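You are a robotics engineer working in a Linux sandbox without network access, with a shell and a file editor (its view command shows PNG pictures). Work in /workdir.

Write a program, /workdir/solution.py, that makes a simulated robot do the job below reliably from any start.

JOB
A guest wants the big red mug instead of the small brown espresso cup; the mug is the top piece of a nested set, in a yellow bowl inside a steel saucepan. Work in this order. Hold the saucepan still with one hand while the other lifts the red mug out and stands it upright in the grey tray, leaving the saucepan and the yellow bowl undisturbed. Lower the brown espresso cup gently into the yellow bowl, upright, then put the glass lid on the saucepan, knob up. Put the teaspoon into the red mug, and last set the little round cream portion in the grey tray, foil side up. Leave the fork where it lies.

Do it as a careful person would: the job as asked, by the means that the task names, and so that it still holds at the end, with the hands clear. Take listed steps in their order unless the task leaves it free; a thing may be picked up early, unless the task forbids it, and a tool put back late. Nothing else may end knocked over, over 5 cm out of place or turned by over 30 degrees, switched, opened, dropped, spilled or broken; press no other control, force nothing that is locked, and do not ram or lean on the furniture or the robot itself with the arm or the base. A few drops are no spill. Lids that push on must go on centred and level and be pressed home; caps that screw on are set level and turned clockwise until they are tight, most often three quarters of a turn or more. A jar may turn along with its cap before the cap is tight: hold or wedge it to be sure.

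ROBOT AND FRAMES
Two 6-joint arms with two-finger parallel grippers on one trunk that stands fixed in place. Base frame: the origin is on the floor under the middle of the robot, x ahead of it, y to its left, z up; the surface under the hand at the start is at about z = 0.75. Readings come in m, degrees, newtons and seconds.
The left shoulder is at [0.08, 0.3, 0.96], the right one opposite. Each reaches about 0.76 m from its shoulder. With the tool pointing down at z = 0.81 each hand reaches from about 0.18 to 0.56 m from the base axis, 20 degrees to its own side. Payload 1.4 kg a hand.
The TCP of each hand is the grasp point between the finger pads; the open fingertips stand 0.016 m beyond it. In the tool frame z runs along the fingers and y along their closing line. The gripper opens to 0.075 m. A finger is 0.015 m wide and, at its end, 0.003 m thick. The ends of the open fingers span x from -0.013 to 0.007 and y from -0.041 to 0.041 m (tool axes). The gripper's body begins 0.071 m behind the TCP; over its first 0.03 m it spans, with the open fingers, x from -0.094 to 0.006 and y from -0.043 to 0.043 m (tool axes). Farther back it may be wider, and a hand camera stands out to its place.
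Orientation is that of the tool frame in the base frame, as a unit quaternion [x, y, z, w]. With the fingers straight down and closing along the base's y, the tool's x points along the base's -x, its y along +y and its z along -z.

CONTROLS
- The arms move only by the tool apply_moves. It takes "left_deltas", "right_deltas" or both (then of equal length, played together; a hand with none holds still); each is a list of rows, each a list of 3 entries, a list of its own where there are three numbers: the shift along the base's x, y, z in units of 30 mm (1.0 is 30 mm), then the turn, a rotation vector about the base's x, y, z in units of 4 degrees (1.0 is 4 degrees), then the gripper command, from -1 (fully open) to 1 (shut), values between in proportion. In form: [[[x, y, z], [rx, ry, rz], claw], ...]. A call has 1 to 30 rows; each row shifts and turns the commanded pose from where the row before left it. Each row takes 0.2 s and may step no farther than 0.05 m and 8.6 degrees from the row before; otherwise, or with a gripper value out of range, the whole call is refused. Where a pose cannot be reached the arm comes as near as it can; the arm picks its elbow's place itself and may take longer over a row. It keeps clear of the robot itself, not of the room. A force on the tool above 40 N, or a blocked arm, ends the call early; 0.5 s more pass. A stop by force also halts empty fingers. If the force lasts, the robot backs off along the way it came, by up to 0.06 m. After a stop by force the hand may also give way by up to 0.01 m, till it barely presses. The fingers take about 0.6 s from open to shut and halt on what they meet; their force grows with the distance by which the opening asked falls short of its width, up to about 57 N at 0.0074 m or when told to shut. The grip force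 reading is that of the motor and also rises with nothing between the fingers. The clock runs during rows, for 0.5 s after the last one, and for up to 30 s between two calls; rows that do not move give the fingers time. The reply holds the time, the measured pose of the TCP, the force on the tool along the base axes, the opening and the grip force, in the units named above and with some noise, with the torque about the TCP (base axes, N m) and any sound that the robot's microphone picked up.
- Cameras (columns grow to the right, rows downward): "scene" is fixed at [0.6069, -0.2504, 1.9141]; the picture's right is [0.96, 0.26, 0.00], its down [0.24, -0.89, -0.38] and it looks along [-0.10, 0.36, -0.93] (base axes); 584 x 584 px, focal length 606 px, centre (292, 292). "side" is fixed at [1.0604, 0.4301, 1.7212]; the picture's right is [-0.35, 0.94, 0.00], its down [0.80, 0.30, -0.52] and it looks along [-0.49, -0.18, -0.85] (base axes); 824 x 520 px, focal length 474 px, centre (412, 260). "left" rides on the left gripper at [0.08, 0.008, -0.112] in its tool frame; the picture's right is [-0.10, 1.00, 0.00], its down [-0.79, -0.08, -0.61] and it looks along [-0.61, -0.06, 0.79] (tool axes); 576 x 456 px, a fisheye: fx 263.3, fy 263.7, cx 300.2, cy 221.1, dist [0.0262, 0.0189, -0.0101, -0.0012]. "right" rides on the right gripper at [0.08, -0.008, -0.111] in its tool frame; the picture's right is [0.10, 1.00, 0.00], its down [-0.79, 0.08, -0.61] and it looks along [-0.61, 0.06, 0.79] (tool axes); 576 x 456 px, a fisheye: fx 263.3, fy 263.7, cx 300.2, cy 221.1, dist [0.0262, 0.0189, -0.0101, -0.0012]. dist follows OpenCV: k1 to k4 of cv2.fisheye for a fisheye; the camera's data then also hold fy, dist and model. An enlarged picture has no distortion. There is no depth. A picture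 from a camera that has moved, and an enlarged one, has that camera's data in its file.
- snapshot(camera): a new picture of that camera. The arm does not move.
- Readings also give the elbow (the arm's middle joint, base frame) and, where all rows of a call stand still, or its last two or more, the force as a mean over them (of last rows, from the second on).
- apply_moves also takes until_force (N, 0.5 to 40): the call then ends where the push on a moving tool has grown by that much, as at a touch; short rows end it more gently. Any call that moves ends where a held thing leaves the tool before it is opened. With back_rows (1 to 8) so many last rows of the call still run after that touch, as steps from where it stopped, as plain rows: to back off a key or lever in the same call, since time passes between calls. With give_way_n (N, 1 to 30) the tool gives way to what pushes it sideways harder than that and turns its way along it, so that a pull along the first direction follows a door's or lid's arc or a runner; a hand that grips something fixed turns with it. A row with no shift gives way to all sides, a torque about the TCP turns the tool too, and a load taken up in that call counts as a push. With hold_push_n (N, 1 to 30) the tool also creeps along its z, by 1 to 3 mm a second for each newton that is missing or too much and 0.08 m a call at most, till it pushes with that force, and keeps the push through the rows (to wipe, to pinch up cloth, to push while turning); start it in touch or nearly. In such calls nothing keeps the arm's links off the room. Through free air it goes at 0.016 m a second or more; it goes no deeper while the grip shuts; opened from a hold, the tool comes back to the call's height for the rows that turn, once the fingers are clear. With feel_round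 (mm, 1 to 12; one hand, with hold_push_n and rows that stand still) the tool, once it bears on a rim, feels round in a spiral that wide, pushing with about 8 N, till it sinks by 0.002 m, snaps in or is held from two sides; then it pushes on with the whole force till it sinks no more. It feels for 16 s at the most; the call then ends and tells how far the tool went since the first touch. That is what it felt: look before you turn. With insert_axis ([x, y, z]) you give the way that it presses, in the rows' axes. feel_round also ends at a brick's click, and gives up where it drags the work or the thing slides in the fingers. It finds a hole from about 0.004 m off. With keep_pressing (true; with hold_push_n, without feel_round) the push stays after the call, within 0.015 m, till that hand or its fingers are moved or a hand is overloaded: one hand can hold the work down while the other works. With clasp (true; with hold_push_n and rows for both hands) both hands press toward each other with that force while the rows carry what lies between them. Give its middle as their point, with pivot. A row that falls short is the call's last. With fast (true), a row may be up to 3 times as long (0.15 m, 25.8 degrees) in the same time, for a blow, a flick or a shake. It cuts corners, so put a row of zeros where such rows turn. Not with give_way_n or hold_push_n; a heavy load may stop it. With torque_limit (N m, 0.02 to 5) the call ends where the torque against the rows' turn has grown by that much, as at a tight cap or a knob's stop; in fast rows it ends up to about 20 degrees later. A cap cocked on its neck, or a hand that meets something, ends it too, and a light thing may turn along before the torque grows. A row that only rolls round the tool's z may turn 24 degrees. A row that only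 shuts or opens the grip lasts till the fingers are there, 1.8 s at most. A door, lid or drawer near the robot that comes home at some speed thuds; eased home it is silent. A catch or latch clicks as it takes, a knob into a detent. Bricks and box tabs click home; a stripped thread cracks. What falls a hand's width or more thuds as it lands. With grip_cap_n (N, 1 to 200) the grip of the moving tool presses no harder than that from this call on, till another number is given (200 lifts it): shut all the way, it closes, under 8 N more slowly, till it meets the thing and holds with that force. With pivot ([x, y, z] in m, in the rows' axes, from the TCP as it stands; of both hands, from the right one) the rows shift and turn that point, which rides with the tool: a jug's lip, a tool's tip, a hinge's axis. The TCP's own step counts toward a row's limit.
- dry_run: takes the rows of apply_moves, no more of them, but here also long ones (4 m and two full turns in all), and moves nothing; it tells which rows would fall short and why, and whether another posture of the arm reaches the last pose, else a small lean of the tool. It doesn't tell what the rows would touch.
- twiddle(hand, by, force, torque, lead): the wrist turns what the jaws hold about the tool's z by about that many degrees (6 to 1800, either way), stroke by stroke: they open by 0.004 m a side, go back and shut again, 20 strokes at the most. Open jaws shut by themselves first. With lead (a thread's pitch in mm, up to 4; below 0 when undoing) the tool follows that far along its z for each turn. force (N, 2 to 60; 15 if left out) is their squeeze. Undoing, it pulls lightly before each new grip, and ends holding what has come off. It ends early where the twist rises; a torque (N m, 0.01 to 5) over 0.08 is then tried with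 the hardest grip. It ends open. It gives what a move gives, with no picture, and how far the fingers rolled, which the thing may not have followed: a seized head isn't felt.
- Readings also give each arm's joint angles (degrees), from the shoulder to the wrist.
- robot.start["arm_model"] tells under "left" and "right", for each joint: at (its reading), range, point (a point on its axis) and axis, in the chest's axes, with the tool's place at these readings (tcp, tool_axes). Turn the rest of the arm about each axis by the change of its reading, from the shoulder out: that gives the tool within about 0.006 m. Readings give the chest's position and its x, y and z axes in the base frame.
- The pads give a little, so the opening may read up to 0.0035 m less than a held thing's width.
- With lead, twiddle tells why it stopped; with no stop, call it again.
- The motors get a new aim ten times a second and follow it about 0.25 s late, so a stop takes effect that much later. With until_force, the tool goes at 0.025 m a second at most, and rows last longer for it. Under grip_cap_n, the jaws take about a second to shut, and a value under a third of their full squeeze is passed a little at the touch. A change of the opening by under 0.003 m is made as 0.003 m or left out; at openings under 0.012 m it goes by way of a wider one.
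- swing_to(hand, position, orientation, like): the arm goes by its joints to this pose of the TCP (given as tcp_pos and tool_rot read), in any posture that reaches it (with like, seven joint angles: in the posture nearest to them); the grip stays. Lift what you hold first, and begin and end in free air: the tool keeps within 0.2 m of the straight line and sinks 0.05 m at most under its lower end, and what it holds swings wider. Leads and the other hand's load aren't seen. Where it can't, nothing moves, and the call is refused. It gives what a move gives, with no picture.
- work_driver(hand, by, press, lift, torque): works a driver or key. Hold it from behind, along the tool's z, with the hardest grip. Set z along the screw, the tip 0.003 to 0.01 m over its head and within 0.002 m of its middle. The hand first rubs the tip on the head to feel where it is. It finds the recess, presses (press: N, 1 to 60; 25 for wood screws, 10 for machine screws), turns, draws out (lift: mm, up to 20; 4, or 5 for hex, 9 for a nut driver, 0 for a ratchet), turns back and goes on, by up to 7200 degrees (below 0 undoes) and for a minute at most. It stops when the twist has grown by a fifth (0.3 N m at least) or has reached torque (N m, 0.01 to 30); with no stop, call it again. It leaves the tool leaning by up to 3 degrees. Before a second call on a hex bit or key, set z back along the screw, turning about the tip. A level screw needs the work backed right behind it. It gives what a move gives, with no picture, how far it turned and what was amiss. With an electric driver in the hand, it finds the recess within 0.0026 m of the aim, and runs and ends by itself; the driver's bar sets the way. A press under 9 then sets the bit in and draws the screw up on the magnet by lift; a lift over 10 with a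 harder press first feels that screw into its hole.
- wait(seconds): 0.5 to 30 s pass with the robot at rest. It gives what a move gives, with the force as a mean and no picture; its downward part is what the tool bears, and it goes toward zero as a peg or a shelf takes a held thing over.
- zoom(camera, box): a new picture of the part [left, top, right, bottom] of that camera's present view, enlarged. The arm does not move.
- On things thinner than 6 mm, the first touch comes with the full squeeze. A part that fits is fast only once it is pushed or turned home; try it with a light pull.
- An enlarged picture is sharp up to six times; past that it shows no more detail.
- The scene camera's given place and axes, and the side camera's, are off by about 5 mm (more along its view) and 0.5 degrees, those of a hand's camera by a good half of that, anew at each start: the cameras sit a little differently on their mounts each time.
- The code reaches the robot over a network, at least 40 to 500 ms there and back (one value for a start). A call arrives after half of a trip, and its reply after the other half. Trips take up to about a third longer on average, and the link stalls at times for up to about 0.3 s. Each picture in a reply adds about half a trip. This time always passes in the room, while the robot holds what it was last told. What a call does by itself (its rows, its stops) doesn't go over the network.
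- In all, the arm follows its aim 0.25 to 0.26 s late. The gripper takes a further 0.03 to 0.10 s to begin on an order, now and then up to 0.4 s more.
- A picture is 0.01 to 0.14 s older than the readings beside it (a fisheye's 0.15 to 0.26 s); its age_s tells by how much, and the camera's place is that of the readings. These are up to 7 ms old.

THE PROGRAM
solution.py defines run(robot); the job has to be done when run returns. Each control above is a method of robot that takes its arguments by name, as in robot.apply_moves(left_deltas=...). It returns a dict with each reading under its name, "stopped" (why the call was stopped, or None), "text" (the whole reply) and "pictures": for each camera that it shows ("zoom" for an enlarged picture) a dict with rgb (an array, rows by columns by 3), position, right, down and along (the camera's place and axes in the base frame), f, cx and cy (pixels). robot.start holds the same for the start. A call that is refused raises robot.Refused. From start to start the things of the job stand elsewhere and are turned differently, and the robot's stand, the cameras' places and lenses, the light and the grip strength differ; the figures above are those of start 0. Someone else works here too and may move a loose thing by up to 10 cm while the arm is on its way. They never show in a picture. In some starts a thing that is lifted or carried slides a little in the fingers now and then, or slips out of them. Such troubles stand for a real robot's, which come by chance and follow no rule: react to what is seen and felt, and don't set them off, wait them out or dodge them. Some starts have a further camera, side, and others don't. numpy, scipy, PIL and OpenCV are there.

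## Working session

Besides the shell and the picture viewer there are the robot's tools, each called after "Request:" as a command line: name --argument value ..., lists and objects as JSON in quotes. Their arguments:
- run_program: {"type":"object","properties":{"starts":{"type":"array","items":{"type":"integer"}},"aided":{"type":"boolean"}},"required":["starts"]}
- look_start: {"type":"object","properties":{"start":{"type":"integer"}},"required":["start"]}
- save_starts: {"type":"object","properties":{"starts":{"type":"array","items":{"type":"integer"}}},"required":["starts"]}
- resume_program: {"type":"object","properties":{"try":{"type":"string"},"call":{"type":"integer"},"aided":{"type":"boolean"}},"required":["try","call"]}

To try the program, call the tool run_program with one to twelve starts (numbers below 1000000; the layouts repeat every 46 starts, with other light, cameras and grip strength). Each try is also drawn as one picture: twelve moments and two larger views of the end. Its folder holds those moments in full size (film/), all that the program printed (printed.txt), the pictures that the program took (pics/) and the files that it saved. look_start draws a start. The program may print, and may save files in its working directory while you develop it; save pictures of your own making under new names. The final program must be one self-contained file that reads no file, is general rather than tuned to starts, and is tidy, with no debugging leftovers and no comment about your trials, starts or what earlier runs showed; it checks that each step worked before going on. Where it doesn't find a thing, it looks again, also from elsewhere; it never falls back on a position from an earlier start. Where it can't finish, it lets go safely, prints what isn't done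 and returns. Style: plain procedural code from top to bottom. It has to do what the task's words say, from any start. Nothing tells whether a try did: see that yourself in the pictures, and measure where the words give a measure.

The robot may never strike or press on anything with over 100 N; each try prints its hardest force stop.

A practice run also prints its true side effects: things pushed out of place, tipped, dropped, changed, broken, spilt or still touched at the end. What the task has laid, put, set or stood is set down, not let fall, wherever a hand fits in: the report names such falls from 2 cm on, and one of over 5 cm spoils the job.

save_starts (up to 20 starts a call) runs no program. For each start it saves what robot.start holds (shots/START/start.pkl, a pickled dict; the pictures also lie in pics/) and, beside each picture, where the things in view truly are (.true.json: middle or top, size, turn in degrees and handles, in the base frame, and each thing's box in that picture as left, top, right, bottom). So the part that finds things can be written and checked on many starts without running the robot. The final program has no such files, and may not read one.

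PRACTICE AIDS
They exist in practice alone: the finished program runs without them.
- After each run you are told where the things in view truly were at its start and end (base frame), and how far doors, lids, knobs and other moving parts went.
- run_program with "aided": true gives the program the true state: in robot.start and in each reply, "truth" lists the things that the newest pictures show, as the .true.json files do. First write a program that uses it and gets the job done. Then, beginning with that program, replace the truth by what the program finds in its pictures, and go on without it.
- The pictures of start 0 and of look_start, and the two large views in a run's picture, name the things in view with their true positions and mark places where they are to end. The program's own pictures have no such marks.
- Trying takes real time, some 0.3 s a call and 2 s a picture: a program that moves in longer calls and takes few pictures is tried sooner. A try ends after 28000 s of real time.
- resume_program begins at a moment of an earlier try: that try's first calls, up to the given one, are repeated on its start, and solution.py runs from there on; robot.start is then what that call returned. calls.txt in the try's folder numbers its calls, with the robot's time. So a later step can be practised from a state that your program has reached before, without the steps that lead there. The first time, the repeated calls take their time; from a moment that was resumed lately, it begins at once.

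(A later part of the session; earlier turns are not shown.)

```bash
cd /workdir; cat dev/lib.py; cat dev/gt.py; cat dev/grid.py; ls runs; ls shots/0 shots/0/pics; cat shots/0/pics/*scene.true.json | head -150
```

```text
import numpy as np, json, pickle, cv2
from scipy.spatial.transform import Rotation as Rot
from scipy.optimize import least_squares
def camR(p): 
    M=np.array([p['right'],p['down'],p['along']],float).T
    u,s,vt=np.linalg.svd(M); return u@vt
def proj_c(p,Xc):
    Xc=np.atleast_2d(Xc)
    if p.get('model')=='fisheye':
        r=np.hypot(Xc[:,0],Xc[:,1])+1e-12; th=np.arctan2(r,Xc[:,2]); k=p['dist']
        td=th*(1+k[0]*th**2+k[1]*th**4+k[2]*th**6+k[3]*th**8)
        return np.c_[p['cx']+p['f']*td*Xc[:,0]/r,p['cy']+p['fy']*td*Xc[:,1]/r]
    return np.c_[p['cx']+p['f']*Xc[:,0]/Xc[:,2],p['cy']+p['f']*Xc[:,1]/Xc[:,2]]
def corners(t):
    s=np.array(t['size'])/2
    C=np.array([[a,b,c] for a in(-1,1) for b in(-1,1) for c in(-1,1)])*s
    return Rot.from_euler('z',t['yaw'],degrees=True).apply(C)+t['centre']
def boxpose(p,things,shape,prior=(0.02,8.)):
    R0=camR(p);P0=np.array(p['position'],float);h,w=shape[:2]
    th=[t for t in things if t['tilt']<2]
    def res(x,full=False):
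        R=Rot.from_rotvec(x[3:]).as_matrix()@R0;P=P0+x[:3];out=[]
        for t in th:
            uv=proj_c(p,(corners(t)-P)@R);b=[uv[:,0].min(),uv[:,1].min(),uv[:,0].max(),uv[:,1].max()]
            for i in range(4):
                v=t['box'][i]
                if v<=0 or v>=(w,h)[i%2]-1: continue
                out.append(b[i]-v)
        if full: return np.array(out)
        return np.r_[np.array(out)/0.7,x[:3]/prior[0],np.degrees(x[3:])/prior[1]]
    s=least_squares(res,np.zeros(6),loss='soft_l1',f_scale=1.5,x_scale=[.01]*6)
    cov=np.linalg.inv(s.jac.T@s.jac)
    return s.x,res(s.x,True),np.sqrt(np.diag(cov))
def loadpic(path):
    p=json.load(open(path[:-4]+'.json'))
    for k in('position','right','down','along'): p[k]=np.array(p[k])
    p['rgb']=cv2.imread(path)[...,::-1].copy(); return p
def proj(p,X,e=np.zeros(6)):
    R=Rot.from_rotvec(e[3:]).as_matrix()@camR(p)
    return proj_c(p,(np.atleast_2d(X)-p['position']-e[:3])@R)
def circle(c,r,n=(0,0,1),N=72):
    n=np.array(n,float);n/=np.linalg.norm(n);a=np.cross([0,1,0],n);a/=np.linalg.norm(a);b=np.cross(n,a)
    t=np.arange(N)*2*np.pi/N
    return np.array(c)+r*(np.outer(np.cos(t),a)+np.outer(np.sin(t),b))
def rect(c,sx,sy,yaw,N=18):
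    t=np.linspace(-.88,.88,N);o=np.ones(N)
    P=np.r_[np.c_[o,t],np.c_[-t,o],np.c_[-o,-t],np.c_[t,-o]]*[sx/2,sy/2]
    return Rot.from_euler('z',yaw,degrees=True).apply(np.c_[P,0*P[:,0]])+c
def normals(uv):
    t=np.roll(uv,-1,0)-np.roll(uv,1,0);n=np.c_[t[:,1],-t[:,0]];n/=np.linalg.norm(n,axis=1,keepdims=True)+1e-9
    if ((uv-uv.mean(0))*n).sum()<0:n=-n
    return n
def edges(img,uv,n,w,pol=0):
    s=np.arange(-w,w+.01,.5)
    M=(uv[:,None]+n[:,None]*s[None,:,None]-0.5).astype(np.float32)
    pr=cv2.remap(img,M[...,0],M[...,1],cv2.INTER_LINEAR,borderMode=cv2.BORDER_REPLICATE)
    if pr.ndim==2: pr=pr[...,None]
    g=pr[:,2:]-pr[:,:-2]
    g=np.linalg.norm(g,axis=2) if pol==0 else pol*g.mean(2)
    i=g.argmax(1);k=np.arange(len(g));j=np.clip(i,1,g.shape[1]-2)
    a,b,c=g[k,j-1],g[k,j],g[k,j+1];off=np.clip(.5*(a-c)/(a-2*b+c-1e-9),-1,1)*.5
    h,wd=img.shape[:2]
    ok=(i==j)&(uv[:,0]>2)&(uv[:,1]>2)&(uv[:,0]<wd-2)&(uv[:,1]<h-2)
    return uv+n*(s[1:-1][j]+off)[:,None],ok,b
def draw(im,uv,col=(0,255,0),r=1):
    for u,v in uv:
        if abs(u)<5000 and abs(v)<5000: cv2.circle(im,(int((u-.5)*16),int((v-.5)*16)),int(r*16),col,-1,cv2.LINE_AA,4)
"""Dev only: true camera poses from pictures plus the true places of things."""
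from lib import *
def ridge(rgb,s=2.5):
    g=np.log(rgb.astype(np.float32)[...,1:].mean(2)+10)
    cl=cv2.morphologyEx(g,cv2.MORPH_CLOSE,np.ones((5,5)))
    return np.clip(cl-g,0,.3)*(cl>np.log(100))
def ortho(p,e,z=.75,res=.002,img=None):
    xs=np.arange(0.1,1.3,res);ys=np.arange(-0.7,0.9,res)
    X,Y=np.meshgrid(xs,ys,indexing='ij');G=np.c_[X.ravel(),Y.ravel(),0*X.ravel()+z]
    uv=(proj(p,G,e)-.5).reshape(*X.shape,2).astype(np.float32)
    return cv2.remap(p['rgb'] if img is None else img,uv[...,0],uv[...,1],cv2.INTER_LINEAR),X,Y
def seams(p,e):
    r,X,Y=ortho(p,e,img=ridge(p['rgb']));m=r>.03;x,y,w=X[m],Y[m],np.minimum(r[m],.15);best=None
    for a in np.radians(np.arange(-15,15,.05)):
        h=np.bincount(((x*np.cos(a)+y*np.sin(a)+1)/.001).astype(int),w,3000);h=np.convolve(h,[1,2,3,2,1],'same');s=(h**4).sum()
        if best is None or s>best[0]:best=s,a,h
    _,a,h=best;ds=[]
    h=h-cv2.medianBlur(h.astype(np.float32)[:,None],5)[:,0]*0
    for i in range(10,2990):
        if h[i]==h[i-10:i+10].max() and h[i]>.4*h.max(): ds.append((np.arange(i-2,i+3)*h[i-2:i+3]).sum()/h[i-2:i+3].sum()*.001-1+.0005)
    return a,np.array(ds)
def seampts(a,ds):
    t=np.arange(-.6,.7,.01);n=np.array([np.cos(a),np.sin(a),0]);u=np.array([-np.sin(a),np.cos(a),0])
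    return np.concatenate([d*n+np.outer(t,u)+[0,0,.75] for d in ds]),u
def truthfeats(T):
    F=[]
    for t in T:
        c=np.array(t['centre']);u=np.array([np.cos(np.radians(t['yaw'])),np.sin(np.radians(t['yaw'])),0]);n=t['name']
        if n=='espresso cup':F.append((n,circle(c-.013*u+[0,0,.03],.031)))
        if n=='cream portion':F.append((n,circle(c+[0,0,.0095],.0205)))
        if n=='spoon tray':F.append((n,rect(c+[0,0,.014],.203,.224,t['yaw'])))
        if n=='saucepan lid':F+=[(n,circle(c+[0,0,-.0225],.09)),('knob',circle(c+[0,0,.023],.0205))]
        if n=='saucepan':F.append((n,circle(c-.083*u+[0,0,.043],.0885)))
        if n=='red mug':F.append((n,circle(c+([.0136,0,.0495] if t['tilt']>4 else -.0195*u+[0,0,.0475]),.0385,[-np.sin(np.radians(t['tilt'])),0,1])))
    return F
def fitcam(p,T,sm=None,e0=None,ws=(14,10,7,5,3,2,2),show=None):
    img=cv2.GaussianBlur(np.log(p['rgb'].astype(np.float32)+15),(0,0),.7);F=truthfeats(T);X=[f[1] for f in F]
    e=np.zeros(6) if e0 is None else e0.copy();fish=p.get('model')=='fisheye'
    R0=camR(p);h,w=img.shape[:2]
    def vis(X,e):
        uv=proj(p,X,e);ok=(uv[:,0]>3)&(uv[:,1]>3)&(uv[:,0]<w-3)&(uv[:,1]<h-3)&((X-p['position'])@R0[:,2]>.02)
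        if fish: ok&=~((uv[:,1]>180)&(np.abs(uv[:,0]-300)<175))&(np.hypot(uv[:,0]-p['cx'],uv[:,1]-p['cy'])<295)
        return ok
    if sm is not None:
        S,u=seampts(*sm);rg=ridge(p['rgb'])
        if e0 is None:
            S1=S[vis(S,e)&(np.linalg.norm(S-p['position'],axis=1)<.65)];rb=cv2.dilate(np.minimum(rg,.15),np.ones((3,3)));rb=cv2.GaussianBlur(rb,(0,0),1.);best=[]
            g=np.radians(np.arange(-8,8.1,.8));W=np.stack(np.meshgrid(g,g,g),-1).reshape(-1,3);Rs=Rot.from_rotvec(W).as_matrix()@R0
            for dx in(-.012,-.006,0,.006,.012):
              for dz in(-.008,0,.008):
                uv=proj_c(p,((S1-p['position']-[dx,0,dz])@Rs).reshape(-1,3)).reshape(len(W),-1,2).astype(np.float32)-.5
                sc=cv2.remap(rb,uv[...,0],uv[...,1],cv2.INTER_LINEAR).sum(1);i=sc.argmax();best.append((sc[i],np.r_[dx,0,dz,W[i]]))
            e=max(best,key=lambda b:b[0])[1]
    for ww in ws:
        obs=[]
        for x in X:
            uv=proj(p,x,e);n=normals(uv);q,ok,st=edges(img,uv,n,ww);ok&=vis(x,e);obs.append((x[ok],q[ok],n[ok],1.))
        if sm is not None:
            uv=proj(p,S,e);t=proj(p,S+.002*u,e)-uv;n=np.c_[t[:,1],-t[:,0]];n/=np.linalg.norm(n,axis=1,keepdims=True)
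            s=np.arange(-min(ww,4),min(ww,4)+.01,.25);M=(uv[:,None]+n[:,None]*s[None,:,None]-.5).astype(np.float32)
            pr=cv2.remap(cv2.GaussianBlur(rg,(0,0),.8),M[...,0],M[...,1],cv2.INTER_CUBIC);i=pr.argmax(1);ok=vis(S,e)&(pr.max(1)>.04)&(i>0)&(i<len(s)-1)&(np.linalg.norm(S-p['position'],axis=1)<.7)
            obs.append((S[ok],(uv+n*s[i][:,None])[ok],n[ok],2.))
        A,Q,N=[np.concatenate([o[k] for o in obs]) for k in range(3)];Wt=np.concatenate([np.full(len(o[0]),o[3]) for o in obs])
        e=least_squares(lambda e:np.r_[((proj(p,A,e)-Q)*N).sum(1)*Wt,e[:3]/.01,e[3:]/.07],e,loss='cauchy',f_scale=max(.7,ww/4),x_scale=.001).x
    if show is not None:
        im=p['rgb'][...,::-1].copy()
        for x in X: draw(im,proj(p,x[vis(x,e)],e),r=.6)
        if sm is not None: draw(im,proj(p,S[vis(S,e)],e),(255,0,0),r=.6)
        show.append(im)
    return e
def report(p,e,N,h):
    tcp=np.array(N[h+'_tcp_pos']);R=Rot.from_quat(N[h+'_tool_rot']).as_matrix()
    d=Rot.from_rotvec(e[3:]).apply(tcp-p['position'])+p['position']+e[:3]-tcp
    return '%s q%s cam%s tcp%s rot%s tool%s'%(h[0],np.round(np.array(N[h+'_joint angles'])[[0,1,3,4,5,6]]).astype(int),np.round(e[:3]*1e3,1),np.round(d*1e3,1),np.round(np.degrees(e[3:]),1),np.round(np.degrees(e[3:]@R),1))
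import sys,cv2,numpy as np,glob
def grid(files,out,cols,w,labels=None):
    ims=[]
    for i,f in enumerate(files):
        im=cv2.imread(f) if isinstance(f,str) else f
        im=cv2.resize(im,(w,int(w*im.shape[0]/im.shape[1])),interpolation=cv2.INTER_AREA)
        lab=labels[i] if labels else (f.split('/')[-1][:-4] if isinstance(f,str) else str(i))
        cv2.putText(im,lab,(5,18),0,0.55,(255,0,255),2); ims.append(im)
    h=max(i.shape[0] for i in ims)
    ims=[np.vstack([i,np.zeros((h-i.shape[0],w,3),np.uint8)]) for i in ims]
    while len(ims)%cols: ims.append(np.zeros((h,w,3),np.uint8))
    cv2.imwrite(out,np.vstack([np.hstack(ims[i:i+cols]) for i in range(0,len(ims),cols)]))
if __name__=='__main__':
    grid(sys.argv[4:],sys.argv[1],int(sys.argv[2]),int(sys.argv[3]))
004_start0
005_start0
006_start0
007_start0
008_start25
009_start25
010_start1
010_start2
010_start3
shots/0:
pics
start.pkl

shots/0/pics:
000_left.json
000_left.png
000_left.true.json
000_right.json
000_right.png
000_right.true.json
000_scene.json
000_scene.png
000_scene.true.json
000_side.json
000_side.png
000_side.true.json
{"time_s": 0.0, "things": [{"name": "saucepan", "centre": [0.467, 0.13, 0.799], "size": [0.344, 0.178, 0.097], "yaw": 180.0, "tilt": 0, "foot_top_z": [0.75, 0.847], "handles": [[0.357, 0.13, 0.835]], "box": [185, 270, 363, 369]}, {"name": "red mug", "centre": [0.526, 0.13, 0.823], "size": [0.117, 0.078, 0.095], "yaw": -180.0, "tilt": 7, "foot_top_z": [0.768, 0.877], "handles": [[0.475, 0.13, 0.823]], "box": [274, 286, 334, 342]}, {"name": "spoon tray", "centre": [0.478, -0.097, 0.764], "size": [0.204, 0.225, 0.028], "yaw": -98.0, "tilt": 0, "foot_top_z": [0.75, 0.778], "box": [169, 356, 322, 504]}, {"name": "yellow bowl", "centre": [0.544, 0.13, 0.785], "size": [0.14, 0.136, 0.061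], "yaw": -180.0, "tilt": 12, "foot_top_z": [0.741, 0.83], "box": [274, 284, 346, 352]}, {"name": "espresso cup", "centre": [0.487, 0.373, 0.78], "size": [0.088, 0.062, 0.06], "yaw": 75.0, "tilt": 0, "foot_top_z": [0.75, 0.81], "box": [302, 194, 328, 232]}, {"name": "saucepan lid", "centre": [0.793, 0.309, 0.779], "size": [0.18, 0.18, 0.058], "yaw": 56.0, "tilt": 0, "foot_top_z": [0.75, 0.808], "handles": [[0.793, 0.309, 0.802]], "box": [406, 239, 493, 319]}, {"name": "teaspoon", "centre": [0.237, 0.425, 0.755], "size": [0.129, 0.027, 0.009], "yaw": -89.0, "tilt": 0, "foot_top_z": [0.75, 0.759], "box": [200, 150, 223, 197]}, {"name": "cream portion", "centre": [0.263, -0.12, 0.759], "size": [0.042, 0.04, 0.019], "yaw": -172.0, "tilt": 0, "foot_top_z": [0.75, 0.769], "box": [124, 398, 146, 420]}, {"name": "fork", "centre": [0.75, -0.15, 0.756], "size": [0.19, 0.024, 0.012], "yaw": -180.0, "tilt": 0, "foot_top_z": [0.75, 0.762], "box": [331, 476, 434, 515]}]}
```

View /workdir/start0/pics/000_scene.png

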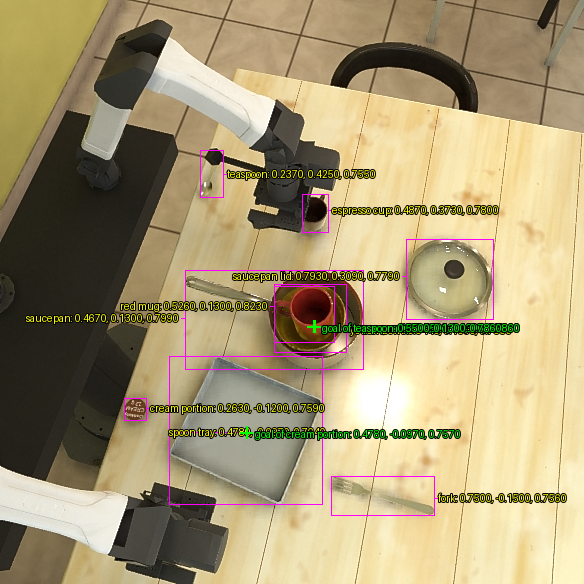

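View /workdir/start0/pics/000_side.png

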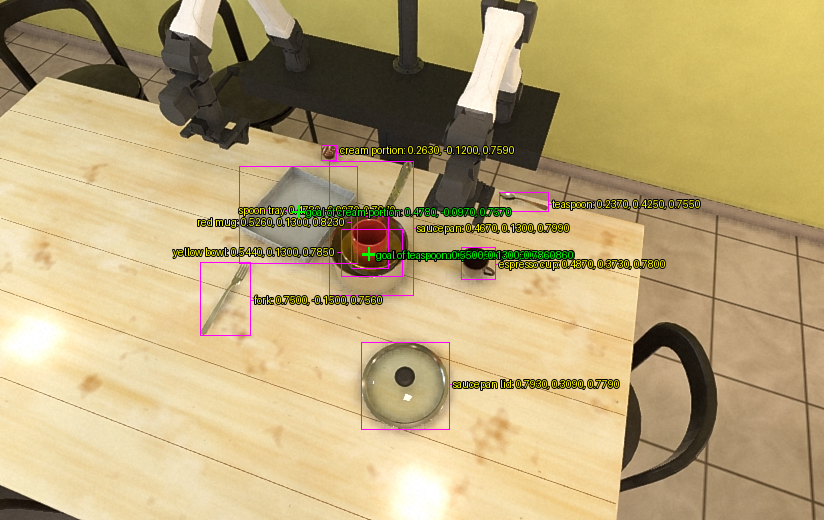

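```bash
cd /workdir; for d in runs/*; do echo $d; ls $d/pics | tr '\n' ' '; echo; done; cat dev/tab.txt | head -50; cat dev/x1.py
```

```text
runs/004_start0
000_left.json 000_left.png 000_right.json 000_right.png 000_scene.json 000_scene.png 000_side.json 000_side.png 002_zoom.json 002_zoom.png 003_zoom.json 003_zoom.png 004_zoom.json 004_zoom.png 005_zoom.json 005_zoom.png 006_zoom.json 006_zoom.png 007_zoom.json 007_zoom.png 008_zoom.json 008_zoom.png 009_zoom.json 009_zoom.png 010_zoom.json 010_zoom.png 011_zoom.json 011_zoom.png 012_zoom.json 012_zoom.png 013_zoom.json 013_zoom.png 014_zoom.json 014_zoom.png 015_zoom.json 015_zoom.png 016_zoom.json 016_zoom.png 017_zoom.json 017_zoom.png 018_zoom.json 018_zoom.png 019_zoom.json 019_zoom.png 
runs/005_start0
000_left.json 000_left.png 000_right.json 000_right.png 000_scene.json 000_scene.png 000_side.json 000_side.png 055_left.json 055_left.png 056_zoom.json 056_zoom.png 058_left.json 058_left.png 061_left.json 061_left.png 062_zoom.json 062_zoom.png 063_zoom.json 063_zoom.png 064_zoom.json 064_zoom.png 068_right.json 068_right.png 069_zoom.json 069_zoom.png 070_zoom.json 070_zoom.png 072_right.json 072_right.png 075_right.json 075_right.png 077_right.json 077_right.png 
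runs/006_start0
000_left.json 000_left.png 000_right.json 000_right.png 000_scene.json 000_scene.png 000_side.json 000_side.png 004_zoom.json 004_zoom.png 005_zoom.json 005_zoom.png 009_zoom.json 009_zoom.png 010_zoom.json 010_zoom.png 014_left.json 014_left.png 
runs/007_start0
000_left.json 000_left.png 000_right.json 000_right.png 000_scene.json 000_scene.png 000_side.json 000_side.png 007_right.json 007_right.png 008_zoom.json 008_zoom.png 009_right.json 009_right.png 010_zoom.json 010_zoom.png 015_right.json 015_right.png 016_zoom.json 016_zoom.png 022_left.json 022_left.png 023_zoom.json 023_zoom.png 029_left.json 029_left.png 030_zoom.json 030_zoom.png 032_left.json 032_left.png 033_zoom.json 033_zoom.png 
runs/008_start25
000_left.json 000_left.png 000_right.json 000_right.png 000_scene.json 000_scene.png 000_side.json 000_side.png 004_scene.json 004_scene.png 007_scene.json 007_scene.png 016_zoom.json 016_zoom.png 018_scene.json 018_scene.png 020_scene.json 020_scene.png 022_scene.json 022_scene.png 024_scene.json 024_scene.png 025_scene.json 025_scene.png 028_scene.json 028_scene.png 040_zoom.json 040_zoom.png 043_scene.json 043_scene.png 045_scene.json 045_scene.png 047_scene.json 047_scene.png 049_scene.json 049_scene.png 
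runs/009_start25
000_left.json 000_left.png 000_right.json 000_right.png 000_scene.json 000_scene.png 000_side.json 000_side.png 004_scene.json 004_scene.png 009_scene.json 009_scene.png 010_zoom.json 010_zoom.png 012_scene.json 012_scene.png 014_scene.json 014_scene.png 019_scene.json 019_scene.png 020_zoom.json 020_zoom.png 022_scene.json 022_scene.png 024_scene.json 024_scene.png 028_scene.json 028_scene.png 029_zoom.json 029_zoom.png 031_scene.json 031_scene.png 033_scene.json 033_scene.png 038_scene.json 038_scene.png 039_zoom.json 039_zoom.png 041_scene.json 041_scene.png 043_scene.json 043_scene.png 047_scene.json 047_scene.png 048_zoom.json 048_zoom.png 050_scene.json 050_scene.png 
runs/010_start1
000_left.json 000_left.png 000_right.json 000_right.png 000_scene.json 000_scene.png 000_side.json 000_side.png 
runs/010_start2
000_left.json 000_left.png 000_right.json 000_right.png 000_scene.json 000_scene.png 000_side.json 000_side.png 
runs/010_start3
000_left.json 000_left.png 000_right.json 000_right.png 000_scene.json 000_scene.png 000_side.json 000_side.png 
{'yellow bowl', 'fork', 'teaspoon', 'spoon tray', 'saucepan lid', 'cream portion', 'espresso cup', 'red mug', 'saucepan'}
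== saucepan
0 [0.467, 0.13, 0.799] [0.344, 0.178, 0.097] 180.0 0 [0.75, 0.847] [[0.357, 0.13, 0.835]]
1 [0.517, 0.18, 0.799] [0.344, 0.178, 0.097] 180.0 0 [0.75, 0.847] [[0.407, 0.18, 0.835]]
2 [0.517, 0.13, 0.799] [0.344, 0.178, 0.097] 180.0 0 [0.75, 0.847] [[0.407, 0.13, 0.835]]
3 [0.467, 0.13, 0.799] [0.344, 0.178, 0.097] 180.0 0 [0.75, 0.847] [[0.357, 0.13, 0.835]]
4 [0.467, 0.13, 0.799] [0.344, 0.178, 0.097] 180.0 0 [0.75, 0.847] [[0.357, 0.13, 0.835]]
5 [0.467, 0.18, 0.799] [0.344, 0.178, 0.097] 180.0 0 [0.75, 0.847] [[0.357, 0.18, 0.835]]
6 [0.467, 0.13, 0.799] [0.344, 0.178, 0.097] 180.0 0 [0.75, 0.847] [[0.357, 0.13, 0.835]]
7 [0.467, 0.13, 0.799] [0.344, 0.178, 0.097] 180.0 0 [0.75, 0.847] [[0.357, 0.13, 0.835]]
8 [0.417, 0.18, 0.799] [0.344, 0.178, 0.097] 180.0 0 [0.75, 0.847] [[0.307, 0.18, 0.835]]
9 [0.467, 0.13, 0.799] [0.344, 0.178, 0.097] 180.0 0 [0.75, 0.847] [[0.357, 0.13, 0.835]]
10 [0.467, 0.13, 0.799] [0.344, 0.178, 0.097] 180.0 0 [0.75, 0.847] [[0.357, 0.13, 0.835]]
11 [0.467, 0.13, 0.799] [0.344, 0.178, 0.097] 180.0 0 [0.75, 0.847] [[0.357, 0.13, 0.835]]
12 [0.417, 0.18, 0.799] [0.344, 0.178, 0.097] 180.0 0 [0.75, 0.847] [[0.307, 0.18, 0.835]]
13 [0.467, 0.13, 0.799] [0.344, 0.178, 0.097] 180.0 0 [0.75, 0.847] [[0.357, 0.13, 0.835]]
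14 [0.467, 0.13, 0.799] [0.344, 0.178, 0.097] 180.0 0 [0.75, 0.847] [[0.357, 0.13, 0.835]]
15 [0.467, 0.13, 0.799] [0.344, 0.178, 0.097] 180.0 0 [0.75, 0.847] [[0.357, 0.13, 0.835]]
16 [0.467, 0.13, 0.799] [0.344, 0.178, 0.097] 180.0 0 [0.75, 0.847] [[0.357, 0.13, 0.835]]
17 [0.467, 0.18, 0.799] [0.344, 0.178, 0.097] 180.0 0 [0.75, 0.847] [[0.357, 0.18, 0.835]]
18 [0.517, 0.18, 0.799] [0.344, 0.178, 0.097] 180.0 0 [0.75, 0.847] [[0.407, 0.18, 0.835]]
19 [0.467, 0.18, 0.799] [0.344, 0.178, 0.097] 180.0 0 [0.75, 0.847] [[0.357, 0.18, 0.835]]
20 [0.367, 0.23, 0.799] [0.344, 0.178, 0.097] 180.0 0 [0.75, 0.847] [[0.257, 0.23, 0.835]]
21 [0.467, 0.13, 0.799] [0.344, 0.178, 0.097] 180.0 0 [0.75, 0.847] [[0.357, 0.13, 0.835]]
22 [0.467, 0.13, 0.799] [0.344, 0.178, 0.097] 180.0 0 [0.75, 0.847] [[0.357, 0.13, 0.835]]
23 [0.467, 0.13, 0.799] [0.344, 0.178, 0.097] 180.0 0 [0.75, 0.847] [[0.357, 0.13, 0.835]]
24 [0.467, 0.13, 0.799] [0.344, 0.178, 0.097] 180.0 0 [0.75, 0.847] [[0.357, 0.13, 0.835]]
25 [0.467, 0.13, 0.799] [0.344, 0.178, 0.097] 180.0 0 [0.75, 0.847] [[0.357, 0.13, 0.835]]
26 [0.517, 0.13, 0.799] [0.344, 0.178, 0.097] 180.0 0 [0.75, 0.847] [[0.407, 0.13, 0.835]]
27 [0.467, 0.18, 0.799] [0.344, 0.178, 0.097] 180.0 0 [0.75, 0.847] [[0.357, 0.18, 0.835]]
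28 [0.467, 0.13, 0.799] [0.344, 0.178, 0.097] 180.0 0 [0.75, 0.847] [[0.357, 0.13, 0.835]]
29 [0.467, 0.13, 0.799] [0.344, 0.178, 0.097] 180.0 0 [0.75, 0.847] [[0.357, 0.13, 0.835]]
30 [0.467, 0.18, 0.799] [0.344, 0.178, 0.097] 180.0 0 [0.75, 0.847] [[0.357, 0.18, 0.835]]
31 [0.467, 0.13, 0.799] [0.344, 0.178, 0.097] 180.0 0 [0.75, 0.847] [[0.357, 0.13, 0.835]]
32 [0.417, 0.18, 0.799] [0.344, 0.178, 0.097] 180.0 0 [0.75, 0.847] [[0.307, 0.18, 0.835]]
33 [0.417, 0.18, 0.799] [0.344, 0.178, 0.097] 180.0 0 [0.75, 0.847] [[0.307, 0.18, 0.835]]
34 [0.467, 0.13, 0.799] [0.344, 0.178, 0.097] 180.0 0 [0.75, 0.847] [[0.357, 0.13, 0.835]]
35 [0.417, 0.18, 0.799] [0.344, 0.178, 0.097] 180.0 0 [0.75, 0.847] [[0.307, 0.18, 0.835]]
36 [0.467, 0.13, 0.799] [0.344, 0.178, 0.097] 180.0 0 [0.75, 0.847] [[0.357, 0.13, 0.835]]
37 [0.467, 0.13, 0.799] [0.344, 0.178, 0.097] 180.0 0 [0.75, 0.847] [[0.357, 0.13, 0.835]]
38 [0.467, 0.13, 0.799] [0.344, 0.178, 0.097] 180.0 0 [0.75, 0.847] [[0.357, 0.13, 0.835]]
39 [0.467, 0.13, 0.799] [0.344, 0.178, 0.097] 180.0 0 [0.75, 0.847] [[0.357, 0.13, 0.835]]
40 [0.467, 0.13, 0.799] [0.344, 0.178, 0.097] 180.0 0 [0.75, 0.847] [[0.357, 0.13, 0.835]]
41 [0.517, 0.13, 0.799] [0.344, 0.178, 0.097] 180.0 0 [0.75, 0.847] [[0.407, 0.13, 0.835]]
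42 [0.467, 0.13, 0.799] [0.344, 0.178, 0.097] 180.0 0 [0.75, 0.847] [[0.357, 0.13, 0.835]]
43 [0.467, 0.13, 0.799] [0.344, 0.178, 0.097] 180.0 0 [0.75, 0.847] [[0.357, 0.13, 0.835]]
44 [0.467, 0.13, 0.799] [0.344, 0.178, 0.097] 180.0 0 [0.75, 0.847] [[0.357, 0.13, 0.835]]
45 [0.467, 0.13, 0.799] [0.344, 0.178, 0.097] 180.0 0 [0.75, 0.847] [[0.357, 0.13, 0.835]]
46 [0.467, 0.13, 0.799] [0.344, 0.178, 0.097] 180.0 0 [0.75, 0.847] [[0.357, 0.13, 0.835]]
47 [0.517, 0.18, 0.799] [0.344, 0.178, 0.097] 180.0 0 [0.75, 0.847] [[0.407, 0.18, 0.835]]
def run(robot):
    begin(robot)
    h='left'
    for i in range(3):
        note(robot.apply_moves(left_deltas=[[[0,0,0],[0,0,0],-1]])); print(NOW['left_tcp_pos'],NOW['left_ft_force'])
    P=np.array([0.45,0.3,0.95]);R=tool_axes(0,20)
    for i in range(4): move(h,P,R,tag='a')
    for i in range(3):
        note(robot.apply_moves(left_deltas=[[[0,0,0],[0,0,0],-1]])); print(NOW['left_tcp_pos'],NOW['left_ft_force'])
    for ax in range(3):
      for sg in (1,-1):
        out=[]
        for i in range(6):
            d=[0,0,0];d[ax]=sg*2/30
            note(robot.apply_moves(left_deltas=[[d,[0,0,0],-1]])); out.append((round((NOW['left_tcp_pos'][ax]-P[ax])*1000,1),NOW['left_ft_force'][ax]))
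        print(ax,sg,out)
    cup=np.array(T['espresso cup']['centre'])
    R=tool_axes(bearing(h,cup),10)
    move(h,cup+[0,0,0.03]-R[:,2]*0.09,R,tag='cup');snap(h,'cup')
    print(note(robot.zoom(camera=h,box=[200,120,400,320]),'hz')['text'])
    lid=np.array(T['saucepan lid']['handles'][0])
    R=tool_axes(bearing(h,lid),55)
    move(h,lid-R[:,2]*0.12+[0,0,0.06],R,tag='lid');snap(h,'lid')
    R=tool_axes(bearing(h,lid),62)
    for i in range(2): move(h,lid-R[:,2]*0.05+[0,0,0.01],R,tag='lid')
    snap(h,'lid2')
    print(note(robot.zoom(camera=h,box=[240,150,360,270]),'hz')['text'])
    for c in('scene','side'): zoom_at(c,pose(h)[0]-R[:,2]*0.07,0.3,'gr')
    h='right'
    mug=np.array([0.54,0.13,0.87])
    R=tool_axes(bearing(h,mug),45)
    move(h,[0.4,-0.2,0.97],R,tag='up')
    move(h,mug-R[:,2]*0.07+[0,0,0.04],R,tag='mug');snap(h,'mug')
    for c in('scene','side'): zoom_at(c,pose(h)[0]-R[:,2]*0.07,0.3,'gr')
    for w in(0.04,0.02,0): grip(h,w);snap(h,'w')
    finish()
```

View /workdir/start0/pics/000_left.png

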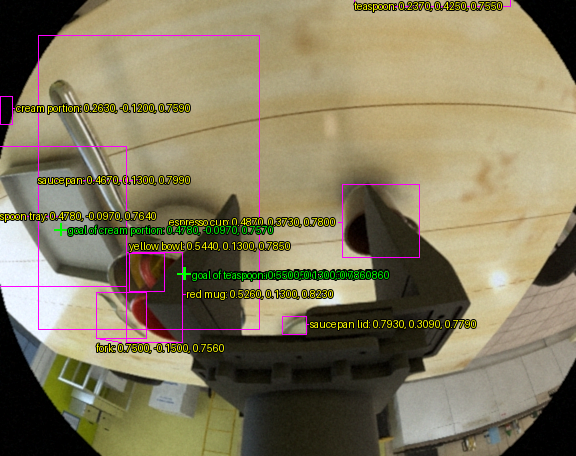

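```bash
cd /workdir; python3 dev/grid.py dev/g1.png 3 576 runs/005_start0/pics/055_left.png runs/005_start0/pics/058_left.png runs/005_start0/pics/061_left.png runs/005_start0/pics/068_right.png runs/005_start0/pics/077_right.png runs/007_start0/pics/007_right.png runs/007_start0/pics/015_right.png runs/007_start0/pics/022_left.png runs/007_start0/pics/029_left.png; python3 dev/grid.py dev/g2.png 4 440 runs/005_start0/pics/056_zoom.png runs/005_start0/pics/062_zoom.png runs/005_start0/pics/063_zoom.png runs/005_start0/pics/064_zoom.png runs/005_start0/pics/069_zoom.png runs/005_start0/pics/070_zoom.png runs/007_start0/pics/008_zoom.png runs/007_start0/pics/010_zoom.png runs/007_start0/pics/016_zoom.png runs/007_start0/pics/023_zoom.png runs/007_start0/pics/030_zoom.png runs/007_start0/pics/033_zoom.png
```

```text
(no output)
```

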